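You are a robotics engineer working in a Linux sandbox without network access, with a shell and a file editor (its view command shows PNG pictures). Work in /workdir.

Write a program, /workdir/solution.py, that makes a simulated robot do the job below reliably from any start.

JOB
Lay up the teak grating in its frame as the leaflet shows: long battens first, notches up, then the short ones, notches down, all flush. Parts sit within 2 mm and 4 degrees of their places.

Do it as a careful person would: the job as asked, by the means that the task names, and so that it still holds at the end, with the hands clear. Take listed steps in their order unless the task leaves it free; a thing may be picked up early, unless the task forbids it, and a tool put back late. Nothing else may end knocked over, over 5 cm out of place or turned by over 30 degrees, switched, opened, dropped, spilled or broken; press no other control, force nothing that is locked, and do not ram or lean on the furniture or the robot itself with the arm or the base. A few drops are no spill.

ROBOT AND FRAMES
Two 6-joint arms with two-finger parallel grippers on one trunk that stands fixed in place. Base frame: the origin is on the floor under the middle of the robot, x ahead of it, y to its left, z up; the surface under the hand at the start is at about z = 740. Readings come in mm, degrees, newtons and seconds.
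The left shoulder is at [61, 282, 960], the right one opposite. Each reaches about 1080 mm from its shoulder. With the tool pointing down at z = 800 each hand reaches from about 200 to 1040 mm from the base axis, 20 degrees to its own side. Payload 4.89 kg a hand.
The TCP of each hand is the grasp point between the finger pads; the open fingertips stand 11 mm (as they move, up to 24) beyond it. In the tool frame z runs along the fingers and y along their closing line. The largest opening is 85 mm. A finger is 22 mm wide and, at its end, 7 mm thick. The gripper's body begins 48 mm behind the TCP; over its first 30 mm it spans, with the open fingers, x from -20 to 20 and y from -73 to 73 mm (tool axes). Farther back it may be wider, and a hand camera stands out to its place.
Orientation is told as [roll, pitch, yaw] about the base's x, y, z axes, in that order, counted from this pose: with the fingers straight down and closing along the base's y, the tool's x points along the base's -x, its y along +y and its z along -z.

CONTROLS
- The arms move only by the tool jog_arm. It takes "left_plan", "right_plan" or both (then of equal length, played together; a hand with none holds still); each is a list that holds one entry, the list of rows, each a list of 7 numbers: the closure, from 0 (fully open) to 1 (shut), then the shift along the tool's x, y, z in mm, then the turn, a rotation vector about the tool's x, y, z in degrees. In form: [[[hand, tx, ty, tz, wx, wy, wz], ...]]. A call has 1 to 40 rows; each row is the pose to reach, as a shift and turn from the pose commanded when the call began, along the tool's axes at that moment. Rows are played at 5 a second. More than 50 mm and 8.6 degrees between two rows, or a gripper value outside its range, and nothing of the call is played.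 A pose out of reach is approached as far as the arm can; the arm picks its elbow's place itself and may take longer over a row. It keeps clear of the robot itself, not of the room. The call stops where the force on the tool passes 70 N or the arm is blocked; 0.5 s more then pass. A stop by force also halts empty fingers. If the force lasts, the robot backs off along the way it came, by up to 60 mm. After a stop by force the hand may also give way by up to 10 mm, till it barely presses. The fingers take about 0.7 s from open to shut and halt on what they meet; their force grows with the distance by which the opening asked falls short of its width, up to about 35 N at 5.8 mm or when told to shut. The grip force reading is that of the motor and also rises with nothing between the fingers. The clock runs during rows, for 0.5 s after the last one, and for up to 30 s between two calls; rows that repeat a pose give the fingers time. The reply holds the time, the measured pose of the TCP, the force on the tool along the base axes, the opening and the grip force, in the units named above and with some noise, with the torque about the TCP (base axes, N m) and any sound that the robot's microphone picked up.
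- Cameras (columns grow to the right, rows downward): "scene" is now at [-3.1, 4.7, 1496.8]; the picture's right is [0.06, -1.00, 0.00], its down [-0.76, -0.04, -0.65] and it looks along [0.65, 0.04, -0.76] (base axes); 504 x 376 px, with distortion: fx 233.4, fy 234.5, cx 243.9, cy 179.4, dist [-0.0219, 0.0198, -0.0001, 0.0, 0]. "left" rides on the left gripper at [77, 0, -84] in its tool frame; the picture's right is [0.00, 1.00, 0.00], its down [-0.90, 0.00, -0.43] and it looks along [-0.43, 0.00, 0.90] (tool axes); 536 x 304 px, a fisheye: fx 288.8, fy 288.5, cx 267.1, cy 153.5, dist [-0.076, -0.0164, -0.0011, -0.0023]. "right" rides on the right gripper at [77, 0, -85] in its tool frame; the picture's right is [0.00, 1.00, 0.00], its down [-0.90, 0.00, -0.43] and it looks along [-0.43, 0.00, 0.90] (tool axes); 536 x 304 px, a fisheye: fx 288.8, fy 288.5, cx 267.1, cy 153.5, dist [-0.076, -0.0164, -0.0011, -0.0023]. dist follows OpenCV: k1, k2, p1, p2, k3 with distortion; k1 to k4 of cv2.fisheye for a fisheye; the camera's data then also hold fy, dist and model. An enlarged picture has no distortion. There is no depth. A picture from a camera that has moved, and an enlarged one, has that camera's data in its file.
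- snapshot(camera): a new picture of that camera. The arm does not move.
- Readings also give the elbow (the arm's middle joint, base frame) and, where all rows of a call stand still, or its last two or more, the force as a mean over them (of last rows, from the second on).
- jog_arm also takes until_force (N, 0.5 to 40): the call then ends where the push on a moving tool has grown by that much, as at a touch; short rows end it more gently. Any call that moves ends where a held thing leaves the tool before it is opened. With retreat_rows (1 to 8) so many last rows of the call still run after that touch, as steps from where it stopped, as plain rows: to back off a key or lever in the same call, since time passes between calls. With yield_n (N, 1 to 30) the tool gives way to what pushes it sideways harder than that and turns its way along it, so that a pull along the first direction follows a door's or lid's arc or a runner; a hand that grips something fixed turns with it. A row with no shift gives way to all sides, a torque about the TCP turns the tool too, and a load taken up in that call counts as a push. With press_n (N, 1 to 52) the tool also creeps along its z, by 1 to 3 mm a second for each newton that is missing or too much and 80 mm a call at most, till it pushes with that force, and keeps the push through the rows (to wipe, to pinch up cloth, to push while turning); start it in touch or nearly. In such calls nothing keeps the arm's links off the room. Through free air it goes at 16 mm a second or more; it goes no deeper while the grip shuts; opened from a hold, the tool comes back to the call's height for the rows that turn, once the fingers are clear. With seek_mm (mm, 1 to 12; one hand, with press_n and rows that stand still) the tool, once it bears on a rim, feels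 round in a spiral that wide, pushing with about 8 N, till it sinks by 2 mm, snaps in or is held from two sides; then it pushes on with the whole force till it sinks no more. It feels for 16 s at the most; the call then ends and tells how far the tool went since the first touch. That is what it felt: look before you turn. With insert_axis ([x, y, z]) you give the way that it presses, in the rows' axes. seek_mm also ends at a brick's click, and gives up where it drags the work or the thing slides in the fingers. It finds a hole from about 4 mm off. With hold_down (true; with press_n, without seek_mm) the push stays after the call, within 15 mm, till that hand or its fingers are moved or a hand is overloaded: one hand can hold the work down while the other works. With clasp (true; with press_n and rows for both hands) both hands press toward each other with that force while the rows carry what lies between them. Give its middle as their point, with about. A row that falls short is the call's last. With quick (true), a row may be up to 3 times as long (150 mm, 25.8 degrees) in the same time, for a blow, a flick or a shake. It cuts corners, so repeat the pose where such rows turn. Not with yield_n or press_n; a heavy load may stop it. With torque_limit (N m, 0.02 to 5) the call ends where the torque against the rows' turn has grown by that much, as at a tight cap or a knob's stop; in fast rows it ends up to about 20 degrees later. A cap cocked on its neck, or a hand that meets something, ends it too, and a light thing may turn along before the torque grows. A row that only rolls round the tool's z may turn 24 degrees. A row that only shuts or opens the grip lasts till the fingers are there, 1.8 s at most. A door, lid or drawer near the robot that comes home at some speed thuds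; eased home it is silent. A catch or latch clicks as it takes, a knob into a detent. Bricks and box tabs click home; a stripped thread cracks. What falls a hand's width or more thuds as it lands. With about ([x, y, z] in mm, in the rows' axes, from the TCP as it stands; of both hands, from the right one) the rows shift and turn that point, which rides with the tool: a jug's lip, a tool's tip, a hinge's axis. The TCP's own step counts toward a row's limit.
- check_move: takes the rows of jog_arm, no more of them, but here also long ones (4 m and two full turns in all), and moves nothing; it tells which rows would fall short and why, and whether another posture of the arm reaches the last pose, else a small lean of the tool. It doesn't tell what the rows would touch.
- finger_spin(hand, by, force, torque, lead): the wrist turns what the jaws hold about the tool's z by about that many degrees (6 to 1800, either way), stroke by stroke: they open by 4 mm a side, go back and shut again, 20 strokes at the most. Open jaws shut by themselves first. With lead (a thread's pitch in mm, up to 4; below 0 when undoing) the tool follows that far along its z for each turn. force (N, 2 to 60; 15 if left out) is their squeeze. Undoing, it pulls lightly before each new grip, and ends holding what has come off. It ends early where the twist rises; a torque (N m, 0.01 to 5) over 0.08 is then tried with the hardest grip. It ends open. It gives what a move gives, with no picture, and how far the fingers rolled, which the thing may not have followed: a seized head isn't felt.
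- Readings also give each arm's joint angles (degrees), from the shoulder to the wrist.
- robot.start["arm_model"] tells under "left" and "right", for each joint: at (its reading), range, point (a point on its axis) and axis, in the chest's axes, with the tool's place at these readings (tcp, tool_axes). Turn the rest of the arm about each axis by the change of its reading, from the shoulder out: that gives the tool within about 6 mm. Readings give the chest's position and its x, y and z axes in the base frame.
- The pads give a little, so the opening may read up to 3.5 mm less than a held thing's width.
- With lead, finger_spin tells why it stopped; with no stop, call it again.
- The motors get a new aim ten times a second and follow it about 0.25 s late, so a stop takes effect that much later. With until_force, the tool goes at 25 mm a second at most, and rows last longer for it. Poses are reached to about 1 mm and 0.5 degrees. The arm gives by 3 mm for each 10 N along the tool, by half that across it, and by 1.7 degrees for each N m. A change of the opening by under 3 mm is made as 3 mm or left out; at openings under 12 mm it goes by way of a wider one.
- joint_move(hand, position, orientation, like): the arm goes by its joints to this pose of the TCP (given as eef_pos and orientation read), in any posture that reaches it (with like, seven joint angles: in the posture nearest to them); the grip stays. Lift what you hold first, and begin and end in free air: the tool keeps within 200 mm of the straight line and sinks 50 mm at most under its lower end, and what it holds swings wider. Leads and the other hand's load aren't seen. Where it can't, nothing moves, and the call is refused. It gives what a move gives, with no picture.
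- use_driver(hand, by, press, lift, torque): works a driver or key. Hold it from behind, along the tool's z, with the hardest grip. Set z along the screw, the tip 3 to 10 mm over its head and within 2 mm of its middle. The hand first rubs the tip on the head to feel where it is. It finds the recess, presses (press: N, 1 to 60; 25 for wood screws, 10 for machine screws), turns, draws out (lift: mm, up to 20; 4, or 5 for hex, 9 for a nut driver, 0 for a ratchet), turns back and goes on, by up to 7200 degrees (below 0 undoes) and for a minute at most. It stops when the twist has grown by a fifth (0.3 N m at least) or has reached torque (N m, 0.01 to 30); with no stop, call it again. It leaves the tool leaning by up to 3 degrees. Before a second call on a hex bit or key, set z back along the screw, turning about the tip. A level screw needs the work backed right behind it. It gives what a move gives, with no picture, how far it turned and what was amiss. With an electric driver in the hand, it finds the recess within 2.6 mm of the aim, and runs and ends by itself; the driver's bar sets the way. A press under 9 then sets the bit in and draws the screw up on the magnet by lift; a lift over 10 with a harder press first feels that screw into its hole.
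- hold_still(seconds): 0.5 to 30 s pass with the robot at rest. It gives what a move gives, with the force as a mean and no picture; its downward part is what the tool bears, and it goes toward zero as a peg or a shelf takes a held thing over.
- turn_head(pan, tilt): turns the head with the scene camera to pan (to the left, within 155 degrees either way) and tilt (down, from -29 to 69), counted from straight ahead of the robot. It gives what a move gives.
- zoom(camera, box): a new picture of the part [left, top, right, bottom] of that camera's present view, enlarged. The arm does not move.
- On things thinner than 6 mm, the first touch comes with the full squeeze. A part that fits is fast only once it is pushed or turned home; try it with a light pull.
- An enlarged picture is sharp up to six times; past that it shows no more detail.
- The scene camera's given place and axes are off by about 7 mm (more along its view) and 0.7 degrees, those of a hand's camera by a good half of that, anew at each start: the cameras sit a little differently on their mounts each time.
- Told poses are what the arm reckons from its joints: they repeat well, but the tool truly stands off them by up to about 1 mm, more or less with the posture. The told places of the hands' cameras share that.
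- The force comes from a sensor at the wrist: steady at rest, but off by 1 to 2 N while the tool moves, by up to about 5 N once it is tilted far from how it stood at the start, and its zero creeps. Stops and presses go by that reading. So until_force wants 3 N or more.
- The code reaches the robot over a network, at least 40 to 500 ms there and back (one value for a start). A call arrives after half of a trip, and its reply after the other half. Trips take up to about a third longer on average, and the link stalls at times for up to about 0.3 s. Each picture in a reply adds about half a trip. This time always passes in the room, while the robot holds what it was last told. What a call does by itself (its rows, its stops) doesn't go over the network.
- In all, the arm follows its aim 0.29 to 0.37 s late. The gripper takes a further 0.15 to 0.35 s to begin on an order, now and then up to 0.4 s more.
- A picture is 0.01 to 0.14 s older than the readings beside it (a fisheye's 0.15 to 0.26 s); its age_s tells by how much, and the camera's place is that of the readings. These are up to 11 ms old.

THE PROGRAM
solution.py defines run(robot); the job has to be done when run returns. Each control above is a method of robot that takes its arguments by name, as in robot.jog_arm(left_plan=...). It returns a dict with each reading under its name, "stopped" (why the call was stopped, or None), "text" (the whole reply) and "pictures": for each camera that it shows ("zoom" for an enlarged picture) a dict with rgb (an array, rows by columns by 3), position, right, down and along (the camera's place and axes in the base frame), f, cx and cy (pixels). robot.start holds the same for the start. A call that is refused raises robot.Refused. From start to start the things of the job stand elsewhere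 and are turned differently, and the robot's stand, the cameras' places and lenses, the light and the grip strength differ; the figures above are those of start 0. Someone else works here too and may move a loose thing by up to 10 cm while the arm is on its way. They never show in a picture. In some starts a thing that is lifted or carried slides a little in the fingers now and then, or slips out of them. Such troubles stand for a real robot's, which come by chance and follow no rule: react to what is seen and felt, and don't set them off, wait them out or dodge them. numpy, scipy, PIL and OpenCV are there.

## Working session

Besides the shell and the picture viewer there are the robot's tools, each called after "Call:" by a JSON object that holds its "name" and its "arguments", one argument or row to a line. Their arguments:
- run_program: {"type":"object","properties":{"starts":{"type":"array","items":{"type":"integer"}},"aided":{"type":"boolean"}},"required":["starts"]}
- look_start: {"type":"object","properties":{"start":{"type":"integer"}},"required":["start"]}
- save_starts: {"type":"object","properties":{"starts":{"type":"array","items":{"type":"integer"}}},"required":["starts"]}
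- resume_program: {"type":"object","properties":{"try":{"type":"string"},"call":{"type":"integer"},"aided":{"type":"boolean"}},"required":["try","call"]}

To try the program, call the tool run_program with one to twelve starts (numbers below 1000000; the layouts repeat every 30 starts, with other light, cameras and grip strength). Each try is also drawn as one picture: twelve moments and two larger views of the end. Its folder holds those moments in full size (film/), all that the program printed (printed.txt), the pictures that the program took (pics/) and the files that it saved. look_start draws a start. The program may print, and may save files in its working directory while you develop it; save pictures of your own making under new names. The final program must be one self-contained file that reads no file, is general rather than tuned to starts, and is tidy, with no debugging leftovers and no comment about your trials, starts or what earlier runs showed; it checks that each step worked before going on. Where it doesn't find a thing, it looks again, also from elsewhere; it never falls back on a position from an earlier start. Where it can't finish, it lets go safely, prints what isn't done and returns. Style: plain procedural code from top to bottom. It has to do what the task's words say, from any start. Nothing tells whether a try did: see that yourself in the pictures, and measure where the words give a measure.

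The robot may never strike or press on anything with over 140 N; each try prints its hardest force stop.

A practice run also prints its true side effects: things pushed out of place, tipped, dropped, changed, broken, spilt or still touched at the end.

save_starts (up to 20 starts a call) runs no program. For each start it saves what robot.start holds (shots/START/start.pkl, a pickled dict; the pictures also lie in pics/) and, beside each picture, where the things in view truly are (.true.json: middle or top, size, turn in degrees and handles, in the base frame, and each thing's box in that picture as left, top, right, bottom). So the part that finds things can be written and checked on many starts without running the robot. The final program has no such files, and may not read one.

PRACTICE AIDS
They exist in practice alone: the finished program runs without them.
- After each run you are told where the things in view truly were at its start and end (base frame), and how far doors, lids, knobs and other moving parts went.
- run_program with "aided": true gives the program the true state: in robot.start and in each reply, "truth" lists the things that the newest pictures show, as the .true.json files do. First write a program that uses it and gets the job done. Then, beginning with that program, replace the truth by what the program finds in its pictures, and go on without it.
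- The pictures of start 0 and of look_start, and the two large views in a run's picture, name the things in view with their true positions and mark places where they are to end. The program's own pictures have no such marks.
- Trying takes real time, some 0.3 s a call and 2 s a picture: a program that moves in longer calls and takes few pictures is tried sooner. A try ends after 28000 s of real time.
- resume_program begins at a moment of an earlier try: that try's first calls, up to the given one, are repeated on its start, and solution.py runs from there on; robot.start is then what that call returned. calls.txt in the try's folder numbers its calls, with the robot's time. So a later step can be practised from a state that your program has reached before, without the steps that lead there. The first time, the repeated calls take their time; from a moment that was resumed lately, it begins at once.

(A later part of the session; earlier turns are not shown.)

```bash
cd /workdir && cat parts/e_job.py
```

```text
# ---------------------------------------------------------------- taking a batten

def hold_at(offset, depth):
    """A batten's pose in the tool's axes, held this far from its middle toward the camera, and this deep."""
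    return inverse(hand_pose((-offset, 0, SIDE / 2 - depth + FINGER_TIP)))


def hold_for(kind, batten, offset):
    """The hold for a batten as it lies. One that stands on an edge is taken below its widest part."""
    return hold_at(offset, max(DEPTH.values()) if batten["askew"] else DEPTH[kind])


def seat_of(job, hand, kind, lane):
    """A batten's pose in a lane, headed as suits this hand."""
    return facing(flat(job["frame"], job[hand]["top"]) @ PLACES[kind][lane], -45 * SIDE_OF[hand])


def lanes_in_reach(job, hand, kind, hold):
    """The free lanes in which this hand can lay a batten that it holds so."""
    return [lane for lane in free_lanes(job, kind) if spare_reach(hand, seat_of(job, hand, kind, lane) @ inverse(hold)) > 20]


def finger_spots(tool):
    """Points where the tips of the open fingers come down."""
    return carry(tool, np.array([(x, side * (STRADDLE / 2 + y), FINGER_TIP)
                                 for x in (-11, 0, 11) for y in (1, 4, 8) for side in (-1, 1)]))


def on_frame(job, kind, batten):
    """Whether a batten lies on, in or against the frame."""
    return clearance(centre_line(kind, batten["at"]) - (0, 0, 100), [(FRAME["boxes"], job["frame"])]) < SIDE / 2


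def can_right(hand, turns):
    """Whether a batten rolled by so many quarter turns gets nearer to upright when this hand passes it on."""
    return turns != 0 and (turns - SIDE_OF[hand]) % 4 != 2


def choose_grasp(job, kind):
    """The best grasp of a loose batten, as (batten, hand, its pose headed away from the camera, offset).

    Battens that lie on the frame or on others come first, then the nearest, so that little is carried over others.
    """
    options = []
    for batten in job["loose"]:
        around, line = solids_round(job, kind, batten), centre_line(kind, batten["at"])
        away = (batten["at"] - job["frame"])[:3, 3]
        tries = [spot for spot in job["tried"] if np.hypot(*(line[:, :2] - spot).T).min() < 12]
        order = np.hypot(*away[:2]) / 12 - 2 * away[2] - 70 * on_frame(job, kind, batten) + 5 * len(tries) ** 2
        for hand, sign, (rank, offset) in product(SIDE_OF, (1, -1), enumerate(OFFSETS[kind])):
            at, turns = batten["at"] @ pose(turn=(0, 0, 90 - 90 * sign)), sign * batten["turns"] % 4
            if SIDE_OF[hand] * away[1] < -130 or abs(heading(at)) > 125:
                continue
            hold = hold_for(kind, batten, offset)
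            tool = at @ inverse(hold)
            room = clearance(finger_spots(tool), around)
            wrong_way = turns != 0 and not can_right(hand, turns) and not batten["askew"]
            cost = (order + 8 * rank + 5 * max(0, 5 - room) + 50 * (room < 1) + 30 * wrong_way
                    + 12 * sum(np.hypot(*(tool[:2, 3] - spot)) < 12 for spot in tries)
                    + 100 * (spare_reach(hand, tool) < 10) + 40 * (not lanes_in_reach(job, hand, kind, hold))
                    + abs(heading(at) + 30 * SIDE_OF[hand]) / 40 + 5 * (hand != HAND_FOR[kind]))
            options.append((cost, batten, hand, at, offset))
    return min(options, key=lambda option: option[0])[1:]


def inspect(job, hand, kind, at, hold, around):
    """Look at a batten from the side and from just above its grasp. Gives it, or None if it can't be taken there."""
    park(job, OTHER[hand])
    job[hand]["opening"] = STRADDLE
    views = []
    for aside, height in ((np.copysign(80, at[1, 0]), 85), (0, 45)):
        travel(job, hand, raised(flat(at, at[2, 3]) @ pose((0, aside, 0)) @ inverse(hold), height))
        views.append(look(job, hand))
    log(kind, hand, round(job["reply"]["time"]), "inspect", at[:3, 3], round(heading(at), 1), "offset", round(-hold[0, 3]), dump(job, views, kind=kind, at=at, around=around, hold=hold, top=job[hand]["top"]))  #D
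    batten = fit_batten(views, kind, at, around, table_height(job, hand))
    if batten is None:
        return None
    lying = flat(batten["at"], table_height(job, hand) + SIDE / 2)
    batten["on_table"] = np.abs(centre_line(kind, batten["at"]) - centre_line(kind, lying)).max() < 3
    if batten["on_table"]:
        batten["at"] = lying
    itself = (bulk(BATTEN[kind][0]["boxes"]) * (1, 1.6, 1), batten["at"])
    in_the_way = (wood_at(views[-1], finger_spots(batten["at"] @ inverse(hold)), around + [itself]) > 0.5).sum()
    if in_the_way > 2: log("      blocked")  #D
    return batten if in_the_way < 3 else None


def close_on(job, hand, at, hold):
    """Come down round a batten with care and grip it. Tells whether it is between the fingers."""
    arm, tool = job[hand], at @ inverse(hold)
    opening, arm["hold"] = arm["opening"], hold
    move(job, hand, tool @ pose((0, 0, -22)))
    move(job, hand, tool, step=5, until_force=8)
    if (inverse(arm["at"]) @ tool)[2, 3] < 4:
        grip(job, hand, 0.0)
        if holding(job, hand):
            return True
    let_go(job, hand, opening)
    return False


def let_go(job, hand, opening=STRADDLE):
    """Stop pushing, open the fingers and draw them back."""
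    arm = job[hand]
    move(job, hand, arm["at"])
    grip(job, hand, opening)
    move(job, hand, arm["aim"] @ pose((0, 0, -50)), step=20)


# ---------------------------------------------------------------- carrying a batten

def bring(job, hand, goal):
    """Carry the held batten low over the table to above a pose, turning it about its middle clear of the back."""
    arm = job[hand]
    height = arm["top"] + SIDE / 2 + 20
    start, goal = flat(arm["aim"] @ arm["hold"], height), flat(goal, height)
    ways = [start, goal]
    if abs(heading(goal) - heading(start)) > 30:
        back = min(start[0, 3], goal[0, 3], job["frame"][0, 3])
        turns = np.linspace(heading(start), heading(goal), 7)
        sides = np.linspace(start[1, 3], goal[1, 3], 7)
        ways[1:1] = [pose((back, side, height), (0, 0, turn)) for side, turn in zip(sides, turns)]
    ways = [way @ inverse(arm["hold"]) for way in ways]
    return (holding(job, hand) and move(job, hand, ways[0], step=15) and move(job, hand, *ways[1:], step=32)
            and holding(job, hand))


def hand_over(job, giver, kind):
    """Pass the held batten to the other hand, each leaning to its own side, which rolls it by a quarter turn."""
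    taker, given = OTHER[giver], job[giver]["hold"]
    level = pose(job["frame"][:3, 3] + (-20, 0, 50))
    leaning = {hand: level @ pose(turn=(-45 * SIDE_OF[hand], 0, 0)) for hand in SIDE_OF}
    if not (bring(job, giver, level) and move(job, giver, level @ inverse(given), leaning[giver] @ inverse(given))):
        return False
    taken = hold_at(np.copysign(OFFSETS[kind][0], given[0, 3]), max(DEPTH.values()))
    job[taker]["opening"] = 2 * SIDE
    travel(job, taker, leaning[taker] @ inverse(taken) @ pose((0, 0, -100)))
    passed = close_on(job, taker, leaning[taker], taken)
    if passed:
        let_go(job, giver, 2 * SIDE)
    free, busy = (giver, taker) if passed else (taker, giver)
    park(job, free)
    move(job, busy, level @ inverse(job[busy]["hold"]))
    return passed


def put_down(job, hand, rest):
    """Lower the held batten at this pose till it rests, and let go. Gives where it lies, or None if it was lost."""
    arm, rest = job[hand], facing(rest, -45 * SIDE_OF[hand])
    if bring(job, hand, rest):
        move(job, hand, flat(rest, table_height(job, hand)) @ inverse(arm["hold"]), step=4, until_force=5)
    at = arm["at"] @ arm["hold"] if holding(job, hand) else None
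    let_go(job, hand, 2 * SIDE)
    return at


def rest_on_frame(job):
    """A pose on top of the frame, between two lanes, that both hands reach."""
    rests = [job["frame"] @ pose((x, 0, SIDE / 2), (0, 0, 90)) for x in (20, -20, 60, -60)]
    return max(rests, key=lambda at: min(30, *(spare_reach(hand, at) for hand in SIDE_OF)))


def rest_on_table(job, hand, kind):
    """The nearest pose on this hand's side from which a batten was taken and that is clear; else one on the frame."""
    around = solids_round(job, kind)
    free = [at for at in job["vacated"]
            if SIDE_OF[hand] * (at - job["frame"])[1, 3] > 0 and clearance(centre_line(kind, at), around) > SIDE + 6]
    return min(free, key=lambda at: np.linalg.norm((at - job["frame"])[:2, 3]), default=rest_on_frame(job))


def set_aside(job, hand, kind, turns):
    """Put down a batten that can't be laid as it is held, rolled toward upright if need be. Tells if that worked."""
    if can_right(hand, turns) and hand_over(job, hand, kind):
        hand, turns = OTHER[hand], (turns - SIDE_OF[hand]) % 4
    crowded = any(on_frame(job, kind, other) for other in job["loose"])
    for_both = turns or not lanes_in_reach(job, hand, kind, job[hand]["hold"])
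    at = put_down(job, hand, rest_on_frame(job) if for_both and not crowded else rest_on_table(job, hand, kind))
    log("  set aside", hand, turns, at if at is None else at[:3, 3])  #D
    if at is not None:
        job["loose"].append({"at": flat(at, at[2, 3]), "turns": turns, "askew": False})
    return at is not None


# ---------------------------------------------------------------- laying a batten

def lane_holding(job, hand, kind, batten):
    """The free lane in which this batten already lies, the right way up and nearly flush; or None."""
    for lane in free_lanes(job, kind):
        seat = seat_of(job, hand, kind, lane)
        gap = centre_line(kind, inverse(seat) @ facing(batten["at"], heading(seat))) - centre_line(kind, np.eye(4))
        if batten["turns"] == 0 and not batten["askew"] and np.abs(gap).max() < 4.5:
            return lane
    return None


def sight(job, hand, kind):
    """See in one picture how the batten sits in the fingers and where the frame is. Gives both fits."""
    arm, views, shape = job[hand], [look(job, hand)], BATTEN[kind][0]
    job["frame"] = flat(job["frame"], arm["top"])
    tag = dump(job, views, kind=kind, at=arm["at"] @ arm["hold"])  #D
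    fits = [fit_pose(views, shape, arm["at"] @ pose((slid, 0, 0), (0, droop, 0)) @ arm["hold"],
                     (5, 1, 2, 0.5, 2, 1.5), fixed_wood(job), (10, 5, 2, 1.6, 1) if slid == 0 else (3, 2, 1.6, 1))
            for slid, droop in product((0, 2, -2, 5, -5), (0, 2, -2, 4, -4, 6))]
    batten = max(fits, key=lambda fit: min(fit["edges"], 0.85) + min(fit["cross"], 0.8))
    frame = fit_pose(views, FRAME, job["frame"], (3, 3, 1, 0.3, 0.3, 1),
                     grating(job) + [(shape["boxes"], batten["at"])], (5, 3, 1.6, 1))
    log("  in hand", parts_of(inverse(arm["at"] @ arm["hold"]) @ batten["at"]), "%.2f %.2f" % (batten["edges"], batten["cross"]), "frame", parts_of(inverse(job["frame"]) @ frame["at"]), round(frame["edges"], 2), tag)  #D
    return batten, frame


def insert(job, hand, kind, goal, sway):
    """Feel the far end into its pocket, then the near end, and push the batten down. Gives its height over its seat."""
    arm = job[hand]

    def tool(near, far, along=0.0, across=0.0):
        tilt = np.degrees((near - far) / LENGTH[kind])
        return goal @ pose((along, across, (near + far) / 2), (0, tilt, 0)) @ inverse(arm["hold"])

    def height():
        return arm["at"][2, 3] - tool(0, 0)[2, 3]

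    def show(tag):  #D
        r = job["reply"]; R = goal[:3, :3].T  #D
        log(f"  {tag:6s}", parts_of(inverse(goal) @ arm["at"] @ arm["hold"]), "F", np.round(R @ r[hand + "_wrist_force"], 1), "T", R @ r[hand + "_wrist_torque"], r[hand + "_width"])  #D

    def leverage():
        return goal[:3, 1] @ job["reply"][hand + "_wrist_torque"]

    def load():
        return job["reply"][hand + "_wrist_force"][2]

    if not move(job, hand, tool(35, 35, -SHOWN), tool(35, 35, -2), tool(28, 26, -2), tool(24, 21, -2)):
        return height()
    unloaded = leverage()
    for far, width, rows in ((13, 2.0 * sway, 19), (11, 3.5 * sway, 31)):
        sweep = [tool(21, far - 2 * share, -2, width * np.sin(2 * np.pi * share)) for share in np.linspace(0, 1, rows)]
        if not play(job, hand, sweep[:1] + sweep + [tool(21, far - 2, -0.5)] * 2) or load() > 10:
            return height()
        show("far %.2f" % (leverage() - unloaded))  #D
        if leverage() > unloaded - 0.17:
            break
    for near, radius in ((17, 0.8 * sway), (15, 1.2 * sway)):
        circle = [tool(near - 3 * min(1, share + 0.5), 11, radius * np.cos(2 * np.pi * share),
                       radius * np.sin(2 * np.pi * share)) for share in np.linspace(0, 1, 13)[1:]]
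        if not play(job, hand, circle + [tool(near - 5, 11)] * 3):
            return height()
        show("near")  #D
        if load() < 2:
            break
    press(job, hand, 9)
    show("press")  #D
    for radius in (0.8 * sway, 1.3 * sway):
        if height() > 1.2 and holding(job, hand):
            middle = raised(tool(0, 0), arm["aim"][2, 3] - tool(0, 0)[2, 3])
            circle = [middle @ pose((radius * np.sin(a), radius * np.cos(a), 0)) for a in np.linspace(0, 2 * np.pi, 11)]
            play(job, hand, circle + [middle], press_n=14)
            show("wiggle")  #D
    return height()


def seat(job, hand, kind, lane):
    """Carry the held batten to a lane, feel it in and let go. Tells whether it went in."""
    arm = job[hand]
    for sway in (1.0, 1.0, 1.4, 1.8):
        over = seat_of(job, hand, kind, lane) @ pose((-SHOWN, 0, 24))
        if not (bring(job, hand, over) and move(job, hand, over @ inverse(arm["hold"]), step=5, until_force=6)):
            return False
        batten, frame = sight(job, hand, kind)
        if frame["edges"] < 0.55:
            if not bring(job, hand, pose((-40, 330 * SIDE_OF[hand], 0)) @ over):
                return False
            find_frame(job, OTHER[hand])
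            park(job, OTHER[hand])
            continue
        if batten["edges"] < 0.55 or batten["cross"] < 0.3:
            return False
        arm["hold"], job["frame"] = inverse(arm["at"]) @ batten["at"], flat(frame["at"], arm["top"])
        height = insert(job, hand, kind, facing(frame["at"] @ PLACES[kind][lane], heading(over)), sway)
        # The fingers beside a short batten may come to rest on the long ones before it is all the way down.
        depth = SIDE / 2 + FINGER_TIP - inverse(arm["hold"])[2, 3]
        if holding(job, hand) and height < 2 + (depth if kind == "short" else 0):
            let_go(job, hand)
            return True
        if height > SIDE + 2:
            break
    return False


def press_home(job, hand, kind, lane):
    """Press on both ends of a batten in its lane with the fingertips. Tells whether both lie flush with the frame."""
    choices = [(presser, [seat_of(job, presser, kind, lane) @ hand_pose((x, 0, SIDE / 2 + FINGER_TIP)) for x in (end, -end)])
               for end in LENGTH[kind] / 2 - np.array([24, 64]) for presser in (hand, OTHER[hand])]
    hand, spots = max(choices, key=lambda choice: min(10, *(spare_reach(choice[0], spot) for spot in choice[1])))
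    park(job, OTHER[hand])
    arm = job[hand]
    arm["opening"] = 0.0
    for force in (18, 30):
        heights = []
        for spot in spots:
            travel(job, hand, raised(spot, 19))
            press(job, hand, force)
            heights.append(arm["at"][2, 3] - spot[2, 3])
        move(job, hand, raised(arm["aim"], 50))
        log("  pressed", hand, np.array(heights), job["reply"][hand + "_width"])  #D
        if -2.5 < min(heights) and max(heights) < 1.3:
            return True
    return False


def handle_one(job, kind):
    """Take a loose batten, and lay it or put it where it can be taken better. Tells whether that went as meant."""
    loose, hand, at, offset = choose_grasp(job, kind)
    job["loose"] = [other for other in job["loose"] if other is not loose]
    around, hold = solids_round(job, kind), hold_for(kind, loose, offset)
    job["tried"].append((at @ inverse(hold))[:2, 3])
    batten = inspect(job, hand, kind, at, hold, around)
    if batten is None:
        return False
    lane = lane_holding(job, hand, kind, batten)
    if lane is None:
        hold = hold_for(kind, batten, offset)
        room = clearance(finger_spots(batten["at"] @ inverse(hold)), around)
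        job[hand]["opening"] = STRADDLE + (8 if batten["askew"] else np.clip(room - 3, 0, 6))
        if not close_on(job, hand, batten["at"], hold):
            return False
        if batten["on_table"]:
            job["vacated"].append(batten["at"])
        crowded = sum(on_frame(job, kind, other) for other in job["loose"]) and on_frame(job, kind, batten)
        if batten["askew"] or not batten["sure"]:
            return set_aside(job, hand, kind, 0)
        lane = min(lanes_in_reach(job, hand, kind, hold), default=None)
        if batten["turns"] or offset < 0 or crowded or lane is None:
            return set_aside(job, hand, kind, batten["turns"])
        if not seat(job, hand, kind, lane):
            set_aside(job, hand, kind, 0)
            return False
    if not press_home(job, hand, kind, lane):
        return False
    job["laid"][kind].append(lane)
    return True


def check_laid(job, kind):
    """Look at the grating from above, and free the lanes in which the dark mat shows. Tells whether all are filled."""
    hand = HAND_FOR[kind]
    park(job, OTHER[hand])
    find_frame(job, hand)
    view = look(job, hand)

    def light(at, spots):
        return np.median(sample(view["rgb"], project(view, carry(at, np.array(spots)))[0])[:, 0])

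    rail = light(job["frame"], [(side * (FRAME_HALF[0] - 7), y, 0) for side in (-1, 1) for y in LANES["long"]])
    between_notches = [(x, 0, SIDE / 2) for x in np.convolve(NOTCHES[kind], (0.5, 0.5), "valid")]
    log("check", kind, np.array([light(job["frame"] @ at, between_notches) / rail for at in PLACES[kind]]), dump(job, [view], kind=kind))  #D
    job["laid"][kind] = [lane for lane in job["laid"][kind]
                         if light(job["frame"] @ PLACES[kind][lane], between_notches) > 0.65 * rail]
    return not free_lanes(job, kind)


# ---------------------------------------------------------------- the job

def prepare(job):
    """Find the frame and get both hands' measures on it."""
    if not spot_frame(job):
        return False
    for hand in ("right", "left"):
        park(job, OTHER[hand])
        if not any(find_frame(job, hand) and calibrate(job, hand) for _ in range(3)):
            return False
    return True


def lay_all(job, kind):
    """Lay the battens of one kind, looking for the loose ones anew after any mishap. Tells whether all lie flush."""
    job["loose"], job["tried"] = [], []
    for _ in range(25):
        if not free_lanes(job, kind) and check_laid(job, kind):
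            return True
        for shift in (0, 50, 100):
            if not job["loose"]:
                survey(job, kind, shift)
        if not job["loose"]:
            break
        if not handle_one(job, kind):
            job["loose"] = []
    return False


def lay_grating(job):
    if not prepare(job):
        print("The frame wasn't found.")
    elif lay_all(job, "long"):
        lay_all(job, "short")


def clear_hands(job):
    """Put down what is still held, and take both hands away from the work."""
    for hand in SIDE_OF:
        if holding(job, hand):
            put_down(job, hand, rest_on_frame(job))
        park(job, hand)


def start_job(robot):
    """All that is known during the job. Till the frame is seen, its place is taken to be under the hands."""
    top = TABLE + MAT + FRAME_HEIGHT
    x, y, _ = np.mean([robot.start[hand + "_eef_pos"] for hand in SIDE_OF], 0)
    job = {"robot": robot, "reply": robot.start, "frame": pose((x, y, top), (0, 0, -45)),
           "laid": {"long": [], "short": []}, "loose": [], "tried": [], "vacated": []}
    for hand in SIDE_OF:
        at = told_pose(robot.start, hand)
        job[hand] = {"aim": at, "at": at, "opening": STRADDLE, "mount": np.eye(4), "top": top,
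                     "table": table_colour(robot.start["pictures"][hand])}
    return job


def run(robot):
    job = start_job(robot)
    for stage in (lay_grating, clear_hands):
        try:
            stage(job)
        except robot.Refused as refusal:
            print("The robot refused a move:", refusal)
    for kind in LENGTH:
        if free_lanes(job, kind):
            print(f"Not done: {len(free_lanes(job, kind))} of the {kind} battens aren't laid flush.")
```

```bash
cd /workdir && cat t8.py dbg.py debug.py drop.py build.py chk.py show.sh ed.py; cat t3.py; ls runs; ls runs/019_start106
```

```text
exec(open('dbg.py').read())
import os
VERBOSE=bool(os.environ.get('V'))
ims=[]
run=sys.argv[1]
for f in sys.argv[2:]:
    d=undump(f'runs/{run}/{f}.pkl'); kind=d['kind']; table=d.get('top',765)-25
    job={'frame':d['frame'],'laid':d['laid'],'loose':[]}
    t0=time.time()
    tr=[] if not d['truth'] else [(*np.round(x["centre"]).astype(int).tolist(), round(x["yaw"]), x["tilt"]) for x in (d['truth']['things'] if isinstance(d['truth'],dict) else d['truth']) if x["name"].startswith(kind)]
    print('==',f,kind,tr)
    if 'middle' in d:
        note_battens(job,d['views'],kind,d['middle'],table); found=job['loose']; others=fixed_wood(job)
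    elif 'around' in d:
        b=fit_batten(d['views'],kind,d['at'],d['around'],table); found=[b] if b else []; others=d['around']
    else: continue
    print('  ->',len(found),round(time.time()-t0,1),'s')
    for v in d['views']:
        ims.append(draw(v,[(BATTEN[kind][b['turns']],b['at'],others) for b in found],sc=int(os.environ.get('S',1))))
cv2.imwrite('view/m.png',tile(ims,int(os.environ.get('N',4))))
import json,cv2,numpy as np,glob,pickle,sys,time
OFFLINE=True
exec(''.join(open(f).read() for f in sorted(glob.glob('parts/[a-z]_*.py')))+open('debug.py').read())
def load(png):
    p=json.load(open(png[:-4]+'.json')); p['rgb']=cv2.imread(png)[...,::-1].copy(); return p
def undump(f):
    d=pickle.load(open(f,'rb'))
    d['views']=[make_view(dict(p,rgb=cv2.imdecode(p['png'],1)),d['table'],d['mount'],s) for p,s in d['views']]
    return d
def draw(view,items,sc=2,im=None):
    if im is None: im=cv2.resize(view['picture']['rgb'][...,::-1],None,fx=sc,fy=sc,interpolation=cv2.INTER_CUBIC)
    for shape,at,others in items:
        m=match_edges(view,shape,at,others,1.0)
        for q,o,ol,s in zip(m['pixel'],m['offset'],m['outline'],m['scale']):
            col=(0,0,255) if not abs(o)<max(0.6,0.8/s) else ((0,255,0) if ol else (255,255,0))
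            cv2.circle(im,(int((q[0]+.5)*sc*4-2),int((q[1]+.5)*sc*4-2)),4,col,-1,shift=2)
    return im
def tile(ims,n):
    ims=ims+[np.zeros_like(ims[0])]*(-len(ims)%n)
    return np.vstack([np.hstack(ims[i:i+n]) for i in range(0,len(ims),n)])


import pickle, os
np.set_printoptions(precision=2, suppress=True, linewidth=220)
_LOG = open("log.txt", "w") if not globals().get("OFFLINE") else None
_N = [0]
VERBOSE = False
def log(*a):
    if _LOG is None:
        if not globals().get("QUIET"): print(*a)
    else: print(*a, file=_LOG, flush=True)
def dump(job, views, **more):
    if _LOG is None: return ""
    _N[0] += 1
    hand = min(SIDE_OF, key=lambda h: np.linalg.norm(job[h]["at"][:3, 3] - views[-1]["at"][:3, 3]))
    d = dict(more, frame=job["frame"], laid={k: list(v) for k, v in job["laid"].items()}, truth=job["reply"].get("truth"), table=job[hand]["table"], mount=job[hand]["mount"], hand=hand,
             views=[(dict({k: x for k, x in v["picture"].items() if k != "rgb"}, png=cv2.imencode(".png", v["picture"]["rgb"])[1]), v["solids"]) for v in views])
    pickle.dump(d, open("d%03d.pkl" % _N[0], "wb"))
    return "d%03d" % _N[0]
def truth(job, kind):
    t = job["reply"].get("truth")
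    if not t: return ""
    t = t["things"] if isinstance(t, dict) else t
    return [(*np.round(x["centre"]).astype(int).tolist(), round(x["yaw"]), x["tilt"]) for x in t if x["name"].startswith(kind)]


_seat = seat
_R = {}
def seat(job, hand, kind, lane):
    rng = _R.setdefault("rng", np.random.default_rng(int(abs(job["robot"].start["left_eef_pos"][0]) * 10) + SEED))
    n = _R[kind, lane] = _R.get((kind, lane), 0) + 1
    if n > 1 or rng.random() > SHARE:
        return _seat(job, hand, kind, lane)
    arm = job[hand]
    start, goal = arm["aim"] @ arm["hold"], seat_of(job, hand, kind, lane)
    f = rng.uniform(0.35, 1.0)
    yaw = heading(start) + (heading(goal) - heading(start)) * f + rng.normal() * 20
    at = pose(start[:3, 3] * (1 - f) + goal[:3, 3] * f, (0, 0, np.clip(yaw, -120, 120)))
    if not bring(job, hand, at):
        return False
    roll = rng.choice([-60, 60]) if rng.random() < ROLLS else 0
    if roll:
        m = arm["aim"] @ arm["hold"]
        move(job, hand, raised(m, 20) @ inverse(arm["hold"]), raised(m, 20) @ pose(turn=(roll, 0, 0)) @ inverse(arm["hold"]))
    log("DROP", kind, hand, at[:2, 3], round(heading(at)), "f %.2f" % f, "roll", roll)
    grip(job, hand, 50)
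    move(job, hand, raised(arm["aim"], 60))
    move(job, hand, hand_pose(arm["aim"][:3, 3], heading(at)))
    grip(job, hand, 0.0)
    return False


_handle_one = handle_one
def handle_one(job, kind):
    if job["reply"]["time"] > CAP:
        raise job["robot"].Refused("time cap")
    return _handle_one(job, kind)
import glob,sys,re
src=''.join(open(f).read() for f in sorted(glob.glob('parts/[a-z]_*.py')))
if len(sys.argv)>1 and sys.argv[1]=='final':
    src=''.join(l for l in src.splitlines(True) if not l.rstrip().endswith('#D'))
    src=re.sub(r'\n\n\n+(    )',r'\n\n\1',src)
else:
    src+=open('debug.py').read()
    for f in sys.argv[1:]: src+=open(f).read()
open('solution.py','w').write(src)
compile(src,'solution.py','exec')
print(len(src.splitlines()),'lines')
import sys,re,glob
# summary of logs
for r in sorted(glob.glob('runs/%s_*'%sys.argv[1])):
    L=open(r+'/log.txt').read().splitlines()
    print(r,'surveys',sum(l.startswith('survey') for l in L),'inspects',sum(' inspect ' in l for l in L),'aside',sum('set aside' in l for l in L),'!!',sum('!!' in l for l in L), 'printed:',open(r+'/printed.txt').read().strip()[:200])
    for l in L:
        if any(k in l for k in ('!!','check','set aside','DROP','blocked','thud')): print('    ',l[:170])
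#!/bin/bash
# condensed log
grep -vE "peak|far  |near  |press  |wiggle|frame_in|calibration|mount|changed by as much" runs/$1/log.txt | cut -c1-${2:-175}
def edit(f, *pairs):
    s=open(f).read()
    for a,b in pairs:
        assert s.count(a)==1,(f,a,s.count(a))
        s=s.replace(a,b)
    open(f,'w').write(s)
def between(f,a,b,new):
    s=open(f).read(); i=s.index(a); j=s.index(b,i) if b else len(s)
    open(f,'w').write(s[:i]+new+s[j:])
A,B,C,D,E=('parts/'+n+'.py' for n in ('a_geom','b_vision','c_find','d_motion','e_job'))
exec(open('dbg.py').read())
QUIET=True
for s in range(30):
    T=json.load(open(f'shots/{s}/pics/000_scene.true.json'))['things']
    F=[t for t in T if 'frame' in t['name']][0]
    P=load(f'shots/{s}/pics/000_scene.png')
    job={"frame": pose((0,0,765),(0,0,-45)),"laid":{"long":[],"short":[]}}
    eye, along = np.array(P["position"]), np.array(P["along"])
    out=[]
    log=lambda *a: out.append(a)
    t0=time.time(); ok=frame_in(job,[make_view(P,table_colour(P))],eye+along*(765-eye[2])/along[2],765)
    print(s,ok,round(time.time()-t0,2),job['frame'][:2,3]-F['centre'][:2],round(wrap(heading(job['frame'])-F['yaw'],180),1),[round(float(a[1]),2) for a in out if 'peak' in a[0]],[a[-1] for a in out if 'frame_in' in a[0]])
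003_start0
004_start0
005_start0
006_start0
007_start0
008_start12
008_start35
009_start12
009_start39
009_start43
009_start44
009_start46
009_start50
009_start52
009_start53
010_start61
011_start62
012_start65
012_start67
012_start76
012_start83
013_start67
014_start67
015_start67
016_start67
017_start65
018_start63
018_start68
018_start78
018_start82
018_start87
018_start89
019_start106
019_start91
019_start95
calls.txt
d001.pkl
d002.pkl
d003.pkl
d004.pkl
d005.pkl
d006.pkl
d007.pkl
d008.pkl
d009.pkl
d010.pkl
d011.pkl
d012.pkl
d013.pkl
d014.pkl
d015.pkl
d016.pkl
d017.pkl
d018.pkl
d019.pkl
d020.pkl
d021.pkl
d022.pkl
d023.pkl
d024.pkl
d025.pkl
d026.pkl
d027.pkl
d028.pkl
d029.pkl
d030.pkl
d031.pkl
d032.pkl
d033.pkl
d034.pkl
d035.pkl
film
film.png
log.txt
pics
printed.txt
solution.py
```

```bash
cd /workdir && python t8.py 019_start106 d019 d020 d021 d023 d028 d030 2>&1 | cut -c1-200
```

```text
== d019 long [(544, 108, 757, 179, 0), (543, 68, 757, -1, 0), (537, 232, 773, 168, 0), (544, 148, 757, -1, 0)]
      peak 0.68 [357.48  22.48 748.2 ] 90
      peak 0.56 [357.48 580.48 748.2 ] 90
      peak 0.51 [357.28 334.98 748.2 ] 88
      peak 0.5 [357.48 184.48 748.2 ] 90
      peak 0.41 [357.48 475.48 773.2 ] 90
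      peak 0.4 [465.95 -84.84 748.2 ] 172
      peak 0.39 [532.63 231.97 773.2 ] 166
      fit [360.73  33.25 743.39] [66.78  4.39 89.99] turns 1 edges 0.56 cross 0.09 False
      fit [360.42  -4.5  745.55] [70.68  4.78 90.04] turns 1 edges 0.56 cross 0.06 False
      fit [360.27  74.13 739.96] [70.76  4.34 90.11] turns 1 edges 0.55 cross 0.06 False
      fit [360.74 393.13 743.35] [68.39  2.06 89.95] turns 1 edges 0.55 cross 0.06 False
      fit [360.87 352.12 744.68] [67.07  2.17 89.91] turns 1 edges 0.55 cross 0.01 False
      fit [360.52 312.65 746.06] [69.51  2.28 89.83] turns 1 edges 0.55 cross 0.00 False
      fit [360.22 148.87 746.93] [71.41  0.51 90.11] turns 1 edges 0.56 cross 0.00 False
      fit [360.36 229.08 746.13] [69.51  0.28 89.96] turns 1 edges 0.56 cross 0.08 False
      fit [360.65 187.29 746.97] [67.56  0.53 90.03] turns 1 edges 0.55 cross 0.10 False
      fit [361.62 472.4  764.96] [62.57  0.53 90.02] turns 1 edges 0.55 cross 0.04 False
      fit [361.46 433.06 765.45] [63.86  0.72 90.03] turns 1 edges 0.53 cross 0.01 False
      fit [361.66 513.29 764.98] [61.91  0.74 89.98] turns 1 edges 0.53 cross 0.07 False
      fit [452.5  -82.56 747.39] [  4.51  -0.2  173.32] turns 2 edges 0.81 cross 0.67 False
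      fit [493.72 -87.36 747.13] [  3.68   0.06 173.57] turns 2 edges 0.70 cross 0.49 False
      fit [412.74 -78.31 746.93] [  4.24  -0.06 173.44] turns 2 edges 0.63 cross 0.36 False
      fit [536.48 231.22 773.18] [  0.4    0.37 167.64] turns 0 edges 0.83 cross 0.81 True
  -> 1 8.5 s
== d020 long [(544, 108, 757, 179, 0), (543, 68, 757, -1, 0), (537, 232, 773, 168, 0), (544, 148, 757, -1, 0)]
      peak 0.52 [ 358.3  -385.61  747.6 ] 90
      peak 0.52 [358.3   61.39 747.6 ] 90
      peak 0.41 [465.78 -83.41 747.6 ] 174
      peak 0.38 [358.3  232.39 747.6 ] 90
      peak 0.37 [ 358.3  -253.61  772.6 ] 90
      peak 0.37 [359.14 -55.14 747.6 ] 88
      peak 0.28 [541.3  233.46 760.6 ] 164
      fit [453.45 -81.97 747.32] [ -0.74   0.03 173.58] turns 2 edges 0.75 cross 0.63 False
      fit [493.61 -86.43 747.34] [ -1.28  -0.04 173.57] turns 2 edges 0.67 cross 0.40 False
      fit [413.72 -77.47 747.3 ] [ -1.02  -0.05 173.6 ] turns 2 edges 0.62 cross 0.29 False
      fit [ 358.09 -288.54  741.21] [-2.49 -0.45 90.06] turns 2 edges 0.93 cross 0.00 False
      fit [ 358.17 -248.39  741.92] [-2.33 -0.33 90.08] turns 2 edges 0.93 cross 0.00 False
      fit [ 358.   -207.97  741.74] [-2.52 -0.4  90.09] turns 2 edges 0.90 cross 0.04 False
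      fit [361.3  -68.14 745.23] [65.75 -0.25 89.95] turns 1 edges 0.56 cross 0.09 False
      fit [ 361.09 -107.29  745.56] [66.86 -0.27 89.93] turns 1 edges 0.56 cross 0.08 False
      fit [361.03 -28.06 745.9 ] [67.48  0.08 90.03] turns 1 edges 0.55 cross 0.10 False
      fit [537.18 231.51 771.49] [  0.56   0.09 167.72] turns 0 edges 0.81 cross 0.80 True
  -> 1 7.4 s
== d021 long [(544, 108, 757, 179, 0), (543, 68, 757, -1, 0), (537, 232, 773, 168, 0), (544, 148, 757, -1, 0)]
      peak 0.65 [357.7   19.34 748.2 ] 90
      peak 0.52 [354.7  229.34 773.2 ] 90
      peak 0.51 [357.7  580.34 748.2 ] 90
      peak 0.5 [357.7  352.34 748.2 ] 90
      peak 0.46 [356.06 121.76 761.2 ] 88
      peak 0.43 [532.36 226.27 773.2 ] 168
      peak 0.39 [466.17 -84.98 748.2 ] 172
      fit [360.14 -36.93 739.82] [68.4  -3.36 90.21] turns 1 edges 0.55 cross 0.08 False
      fit [359.8   42.27 744.95] [67.91 -3.41 90.23] turns 1 edges 0.55 cross 0.02 False
      fit [360.41   1.29 742.98] [64.58 -3.34 90.34] turns 1 edges 0.53 cross 0.07 False
      fit [356.09 173.28 764.55] [-1.35  1.47 89.91] turns 2 edges 0.88 cross 0.00 False
      fit [356.33 253.82 762.47] [-0.81  1.24 89.78] turns 2 edges 0.85 cross 0.00 False
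      fit [356.11 213.51 764.42] [-0.69  1.33 89.85] turns 2 edges 0.83 cross 0.04 False
      fit [359.89 536.78 744.37] [70.51  1.07 89.73] turns 1 edges 0.56 cross 0.03 False
      fit [360.81 578.03 744.54] [64.29  0.46 89.9 ] turns 1 edges 0.53 cross 0.10 True
      fit [360.67 616.63 743.56] [66.32  0.29 89.91] turns 1 edges 0.47 cross 0.06 False
      fit [359.25 410.47 753.11] [69.81 -2.31 90.12] turns 1 edges 0.57 cross 0.10 False
      fit [359.18 332.4  749.78] [71.17 -2.51 90.05] turns 1 edges 0.56 cross 0.00 False
      fit [359.61 372.21 751.99] [67.16 -2.54 90.11] turns 1 edges 0.55 cross 0.04 False
      fit [357.24  58.43 748.42] [-5.09  0.1  90.08] turns 2 edges 0.92 cross 0.08 False
      fit [357.01  98.26 749.86] [-4.51  0.2  90.01] turns 2 edges 0.93 cross 0.00 False
      fit [357.08 138.42 749.41] [-3.71  0.22 90.04] turns 2 edges 0.93 cross 0.04 False
      fit [536.73 231.11 772.84] [  0.26   0.1  167.55] turns 0 edges 0.81 cross 0.87 True
  -> 1 8.0 s
== d023 long [(544, 108, 757, 179, 0), (543, 68, 757, -1, 0), (537, 232, 773, 168, 0), (544, 148, 757, -1, 0)]
      peak 0.71 [354.59  22.76 748.2 ] 90
      peak 0.58 [354.59 577.76 761.2 ] 90
      peak 0.52 [351.59 217.76 761.2 ] 90
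      peak 0.46 [354.91 325.16 761.2 ] 92
      peak 0.45 [355.06 440.4  748.2 ] 88
      peak 0.44 [537.59 235.76 761.2 ] 0
      peak 0.42 [537.84 227.88 773.2 ] 166
      fit [354.22  14.25 754.31] [-3.15  0.96 89.81] turns 2 edges 0.93 cross 0.08 False
      fit [354.36  54.77 753.45] [-3.31  0.81 89.81] turns 2 edges 0.92 cross 0.12 False
      fit [354.16 -26.04 755.17] [-3.3   0.82 89.88] turns 2 edges 0.94 cross 0.10 False
      fit [355.96 527.32 748.54] [77.4  -2.75 90.36] turns 1 edges 0.91 cross 0.04 False
      fit [355.76 566.43 750.32] [77.34 -2.4  90.45] turns 1 edges 0.91 cross 0.10 True
      fit [355.36 606.52 752.58] [77.48 -2.65 90.45] turns 1 edges 0.81 cross 0.12 True
      fit [352.95 158.86 764.75] [-5.84  0.95 89.83] turns 2 edges 0.91 cross 0.04 False
      fit [353.13 200.56 763.81] [-6.15  0.89 89.83] turns 2 edges 0.89 cross 0.12 False
      fit [353.25 240.46 763.17] [-5.95  0.73 89.87] turns 2 edges 0.89 cross 0.00 False
      fit [353.41 322.72 762.43] [-6.09 -0.41 90.03] turns 2 edges 0.89 cross 0.04 False
      fit [353.39 281.62 762.38] [-5.9  -0.39 90.04] turns 2 edges 0.88 cross 0.00 False
      fit [353.32 362.09 763.39] [-6.53 -0.44 89.98] turns 2 edges 0.87 cross 0.12 False
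      fit [358.47 432.56 747.76] [37.51 -2.52 90.22] turns 1 edges 0.38 cross 0.12 False
      fit [358.31 472.52 749.33] [36.73 -2.72 90.21] turns 1 edges 0.37 cross 0.09 False
      fit [358.55 392.61 746.68] [38.11 -1.84 90.15] turns 1 edges 0.35 cross 0.08 False
      fit [537.52 236.18 771.65] [ 5.66  1.68 -2.01] turns 3 edges 0.37 cross 0.38 True
      fit [497.29 237.37 773.41] [ 6.47  1.44 -2.52] turns 3 edges 0.35 cross 0.30 False
      fit [577.16 234.72 770.82] [ 7.12  1.89 -2.01] turns 3 edges 0.34 cross 0.31 False
      fit [536.8  231.26 773.18] [  0.93   0.3  167.54] turns 0 edges 0.80 cross 0.81 True
  -> 1 12.9 s
== d028 long [(544, 108, 757, 179, 0), (543, 68, 757, -1, 0), (537, 232, 773, 168, 0), (544, 148, 757, -1, 0)]
      peak 0.55 [358.2   52.73 747.6 ] 90
      peak 0.53 [ 355.2  -370.27  772.6 ] 90
      peak 0.44 [355.2  235.73 760.6 ] 90
      peak 0.38 [ 355.2  -220.27  772.6 ] 90
      peak 0.38 [468.68 -80.75 747.6 ] 172
      peak 0.35 [354.38 -61.89 760.6 ] 92
      peak 0.31 [ 652.2  -508.27  747.6 ] 0
      fit [357.3   89.51 741.5 ] [-3.04  0.4  89.88] turns 2 edges 0.93 cross 0.04 False
      fit [357.18  51.18 742.41] [-2.96  0.48 89.91] turns 2 edges 0.92 cross 0.08 False
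      fit [357.2   11.17 742.1 ] [-3.23  0.5  89.96] turns 2 edges 0.92 cross 0.00 False
      fit [ 355.95 -330.02  768.16] [-1.57 -1.16 90.08] turns 2 edges 0.79 cross 0.30 False
      fit [ 356.02 -369.11  767.46] [-1.56 -1.16 90.09] turns 2 edges 0.81 cross 0.28 True
  -> 1 4.8 s
== d030 long [(544, 108, 757, 179, 0), (543, 68, 757, -1, 0), (537, 232, 773, 168, 0), (544, 148, 757, -1, 0)]
      peak 0.7 [357.93  22.11 748.2 ] 90
      peak 0.55 [357.93 583.11 748.2 ] 90
      peak 0.52 [357.73 334.61 748.2 ] 88
      peak 0.5 [357.93 181.11 748.2 ] 90
      peak 0.4 [466.4  -85.21 748.2 ] 172
      peak 0.39 [356.13 460.74 748.2 ] 88
      peak 0.37 [533.08 231.6  773.2 ] 166
      fit [361.09 354.52 745.01] [67.52  1.2  89.84] turns 1 edges 0.55 cross 0.02 False
      fit [361.04 395.33 744.  ] [68.38  1.24 89.88] turns 1 edges 0.55 cross 0.00 False
      fit [360.73 315.11 745.7 ] [69.95  1.05 89.82] turns 1 edges 0.54 cross 0.01 False
      fit [360.4  234.45 740.1 ] [71.62  3.28 90.03] turns 1 edges 0.55 cross 0.02 False
      fit [360.66 156.1  744.25] [69.44  3.18 89.99] turns 1 edges 0.54 cross 0.04 False
      fit [360.78 193.63 742.82] [68.32  3.35 89.98] turns 1 edges 0.54 cross 0.06 False
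      fit [453.2  -82.99 747.17] [  3.45  -0.06 173.34] turns 2 edges 0.82 cross 0.72 False
      fit [493.49 -87.93 746.68] [  2.87   0.31 173.6 ] turns 2 edges 0.70 cross 0.46 False
      fit [413.19 -78.89 746.32] [  2.97   0.36 173.64] turns 2 edges 0.64 cross 0.38 False
      fit [536.83 231.06 772.72] [  0.19   0.32 167.61] turns 0 edges 0.82 cross 0.84 True
  -> 1 4.4 s
```

```bash
cd /workdir && ./show.sh 019_start106 | tail -90; nproc
```

```text
      fit [457.85 464.83 747.37] [-2.87 -0.02 81.52] turns 0 edges 0.87 cross 0.99
      fit [657.4  533.07 747.37] [-5.69 -0.01 74.74] turns 0 edges 0.89 cross 0.94
      fit [511.3  445.14 747.24] [-1.31  0.03 91.76] turns 0 edges 0.83 cross 0.89
   found 3 of 3 [(458, 465, 748, 82, 0), (542, 68, 757, -1, 0), (511, 445, 748, 92, 0), (657, 534, 748, -105, 0)]
long left 335 inspect [457.85 464.83 747.37] -98.5 offset 60 d012
      fit [457.86 465.41 748.27] [  0.62  -0.   -98.57] turns 0 edges 0.89 cross 0.68
  in hand [ 0.08  0.42 -0.35  0.02  0.72  0.13] 0.97 0.93 frame [ 0.9   1.26 -0.31 -0.22 -0.05  0.  ] 0.93 d013
  far -0.03 [-0.53 -0.16 15.2   0.14  2.57 -0.07] F [-0.6  0.8  0.2] T [-0.09 -0.06  0.04] 16.0
  pressed left [-0.2 -0.3] 0.0
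long left 387 inspect [657.4  533.07 747.37] -105.3 offset 60 d014
      fit [657.19 534.11 748.48] [   2.14    0.3  -105.29] turns 0 edges 0.87 cross 0.72
DROP long left [585.89 291.26] -44 f 0.63 roll 0
  set aside left 0 None
survey long left d015
      fit [511.42 445.13 746.96] [-1.39  0.13 91.65] turns 0 edges 0.78 cross 0.75
      fit [585.61 290.91 768.92] [  2.56   2.72 136.32] turns 0 edges 0.80 cross 0.91
   found 2 of 2 [(543, 108, 757, 179, 0), (543, 68, 757, -1, 0), (511, 445, 748, 92, 0), (585, 292, 770, -44, 4)]
long left 428 inspect [585.61 290.91 768.92] -43.7 offset 60 d016
      fit [585.74 291.79 770.12] [ -2.49  -2.5  -43.77] turns 0 edges 0.94 cross 0.84
  in hand [ 0.07  0.19 -0.26 -0.   -0.23 -0.07] 0.89 0.81 frame [ 0.54  1.63  0.06 -0.26 -0.12  0.08] 0.92 d017
  far 0.16 [-0.22 -0.27 16.17 -0.14  2.39 -0.17] F [ 0.3  0.4 -0.7] T [-0.06  0.08  0.01] 16.0
  pressed left [-0.2 -0.3] 0.0
long left 476 inspect [511.42 445.13 746.96] -88.3 offset 60 d018
      fit [511.86 444.69 747.65] [  0.33  -0.23 -88.29] turns 0 edges 0.92 cross 0.79
DROP long left [539.33 231.14] -13 f 0.83 roll 0
  set aside left 0 None
survey long left d019
   found 0 of 1 [(544, 108, 757, 179, 0), (543, 68, 757, -1, 0), (537, 232, 773, 168, 0), (544, 148, 757, -1, 0)]
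survey long right d020
      fit [453.45 -81.97 747.32] [ -0.74   0.03 173.58] turns 2 edges 0.75 cross 0.63
      fit [ 358.06 -256.87  743.26] [-2.61 -0.27 90.07] turns 2 edges 0.93 cross 0.04
   found 0 of 1 [(544, 108, 757, 179, 0), (543, 68, 757, -1, 0), (537, 232, 773, 168, 0), (544, 148, 757, -1, 0)]
survey long left d021
      fit [356.12 217.16 764.37] [-0.62  1.19 89.83] turns 2 edges 0.82 cross 0.00
      fit [357.02 127.32 750.34] [-3.42  0.28 90.04] turns 2 edges 0.94 cross 0.12
   found 0 of 1 [(544, 108, 757, 179, 0), (543, 68, 757, -1, 0), (537, 232, 773, 168, 0), (544, 148, 757, -1, 0)]
survey long right d022
      fit [ 356.48 -354.8   764.93] [-0.78  0.92 89.99] turns 2 edges 0.94 cross 0.15
      fit [ 356.41 -236.64  763.8 ] [-0.37 -0.18 90.03] turns 2 edges 0.88 cross 0.00
      fit [484.66 -84.97 747.56] [ -1.85   0.05 173.55] turns 2 edges 0.64 cross 0.10
   found 0 of 1 [(544, 108, 757, 179, 0), (543, 68, 757, -1, 0), (537, 232, 773, 168, 0), (544, 148, 757, -1, 0)]
survey long left d023
      fit [354.22  14.25 754.31] [-3.15  0.96 89.81] turns 2 edges 0.93 cross 0.08
      fit [355.66 575.1  750.87] [77.44 -2.54 90.47] turns 1 edges 0.90 cross 0.36
   found 1 of 1 [(544, 108, 757, 179, 0), (543, 68, 757, -1, 0), (537, 232, 773, 168, 0), (544, 148, 757, -1, 0)]
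long left 586 inspect [355.66 575.1  750.87] -89.5 offset 60 d024
survey long left d025
   found 0 of 1 [(544, 108, 757, 179, 0), (543, 68, 757, -1, 0), (537, 232, 773, 168, 0), (544, 148, 757, -1, 0)]
survey long right d026
      fit [453.01 -81.95 746.91] [  0.04   0.35 173.69] turns 2 edges 0.72 cross 0.58
      fit [ 358.27 -263.53  743.83] [ 1.    1.54 89.97] turns 2 edges 0.93 cross 0.00
   found 0 of 1 [(544, 108, 757, 179, 0), (543, 68, 757, -1, 0), (537, 232, 773, 168, 0), (544, 148, 757, -1, 0)]
survey long left d027
      fit [356.67  11.11 756.32] [-1.91  0.47 89.9 ] turns 0 edges 0.75 cross 0.20
      fit [356.98 266.98 752.92] [-2.02  2.19 89.81] turns 2 edges 0.93 cross 0.00
   found 0 of 1 [(544, 108, 757, 179, 0), (543, 68, 757, -1, 0), (537, 232, 773, 168, 0), (544, 148, 757, -1, 0)]
survey long right d028
      fit [357.18  51.18 742.41] [-2.96  0.48 89.91] turns 2 edges 0.92 cross 0.08
      fit [ 356.02 -369.11  767.46] [-1.56 -1.16 90.09] turns 2 edges 0.81 cross 0.28
   found 1 of 1 [(544, 108, 757, 179, 0), (543, 68, 757, -1, 0), (537, 232, 773, 168, 0), (544, 148, 757, -1, 0)]
long right 655 inspect [ 356.02 -369.11  767.46] 90.1 offset 60 d029
survey long left d030
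      fit [453.2  -82.99 747.17] [  3.45  -0.06 173.34] turns 2 edges 0.82 cross 0.72
   found 0 of 1 [(544, 108, 757, 179, 0), (543, 68, 757, -1, 0), (537, 232, 773, 168, 0), (544, 148, 757, -1, 0)]
survey long right d031
      fit [357.92  26.47 751.02] [ 0.1  -1.81 89.84] turns 0 edges 0.57 cross 0.11
      fit [358.23 245.91 744.78] [ 0.61 -2.15 90.06] turns 0 edges 0.67 cross 0.19
      fit [453.22 -82.61 746.16] [  0.74   0.8  173.9 ] turns 2 edges 0.69 cross 0.51
   found 0 of 1 [(544, 108, 757, 179, 0), (543, 68, 757, -1, 0), (537, 232, 773, 168, 0), (544, 148, 757, -1, 0)]
survey long left d032
      fit [356.25  -2.65 764.02] [-0.04  1.29 89.85] turns 0 edges 0.69 cross 0.18
   found 0 of 1 [(544, 108, 757, 179, 0), (543, 68, 757, -1, 0), (537, 232, 773, 168, 0), (544, 148, 757, -1, 0)]
survey long right d033
      fit [ 356.78 -238.43  762.98] [ 0.59 -0.03 90.01] turns 0 edges 0.65 cross 0.17
      fit [461.33 -82.49 746.93] [ -1.51   0.33 173.63] turns 2 edges 0.65 cross 0.09
   found 0 of 1 [(544, 108, 757, 179, 0), (543, 68, 757, -1, 0), (537, 232, 773, 168, 0), (544, 148, 757, -1, 0)]
survey long left d034
      fit [354.29  18.41 754.51] [-3.56  0.7  89.79] turns 2 edges 0.94 cross 0.08
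      fit [356.08 573.85 748.72] [76.45 -0.77 90.12] turns 1 edges 0.85 cross 0.00
      fit [354.89 214.23 752.02] [-4.02  2.18 89.61] turns 2 edges 0.94 cross 0.00
      fit [356.41 404.24 746.52] [76.51  0.36 89.78] turns 1 edges 0.90 cross 0.00
      fit [453.17 -82.12 747.48] [  2.06   0.09 173.43] turns 2 edges 0.79 cross 0.61
   found 0 of 1 [(544, 108, 757, 179, 0), (543, 68, 757, -1, 0), (537, 232, 773, 168, 0), (544, 148, 757, -1, 0)]
survey long right d035
      fit [ 353.26 -342.64  769.01] [-8.95 -0.52 90.21] turns 0 edges 0.75 cross 0.16
      fit [ 484.68 -491.71  764.94] [49.3   3.14 -3.34] turns 0 edges 0.47 cross 0.07
      fit [355.01 100.01 750.86] [-2.84  3.29 89.55] turns 2 edges 0.88 cross 0.00
      fit [356.44 245.27 745.86] [78.26  1.3  89.67] turns 1 edges 0.89 cross 0.04
      fit [ 352.52 -116.87  770.19] [-6.02 -1.17 90.22] turns 2 edges 0.92 cross 0.08
   found 0 of 1 [(544, 108, 757, 179, 0), (543, 68, 757, -1, 0), (537, 232, 773, 168, 0), (544, 148, 757, -1, 0)]
2
```

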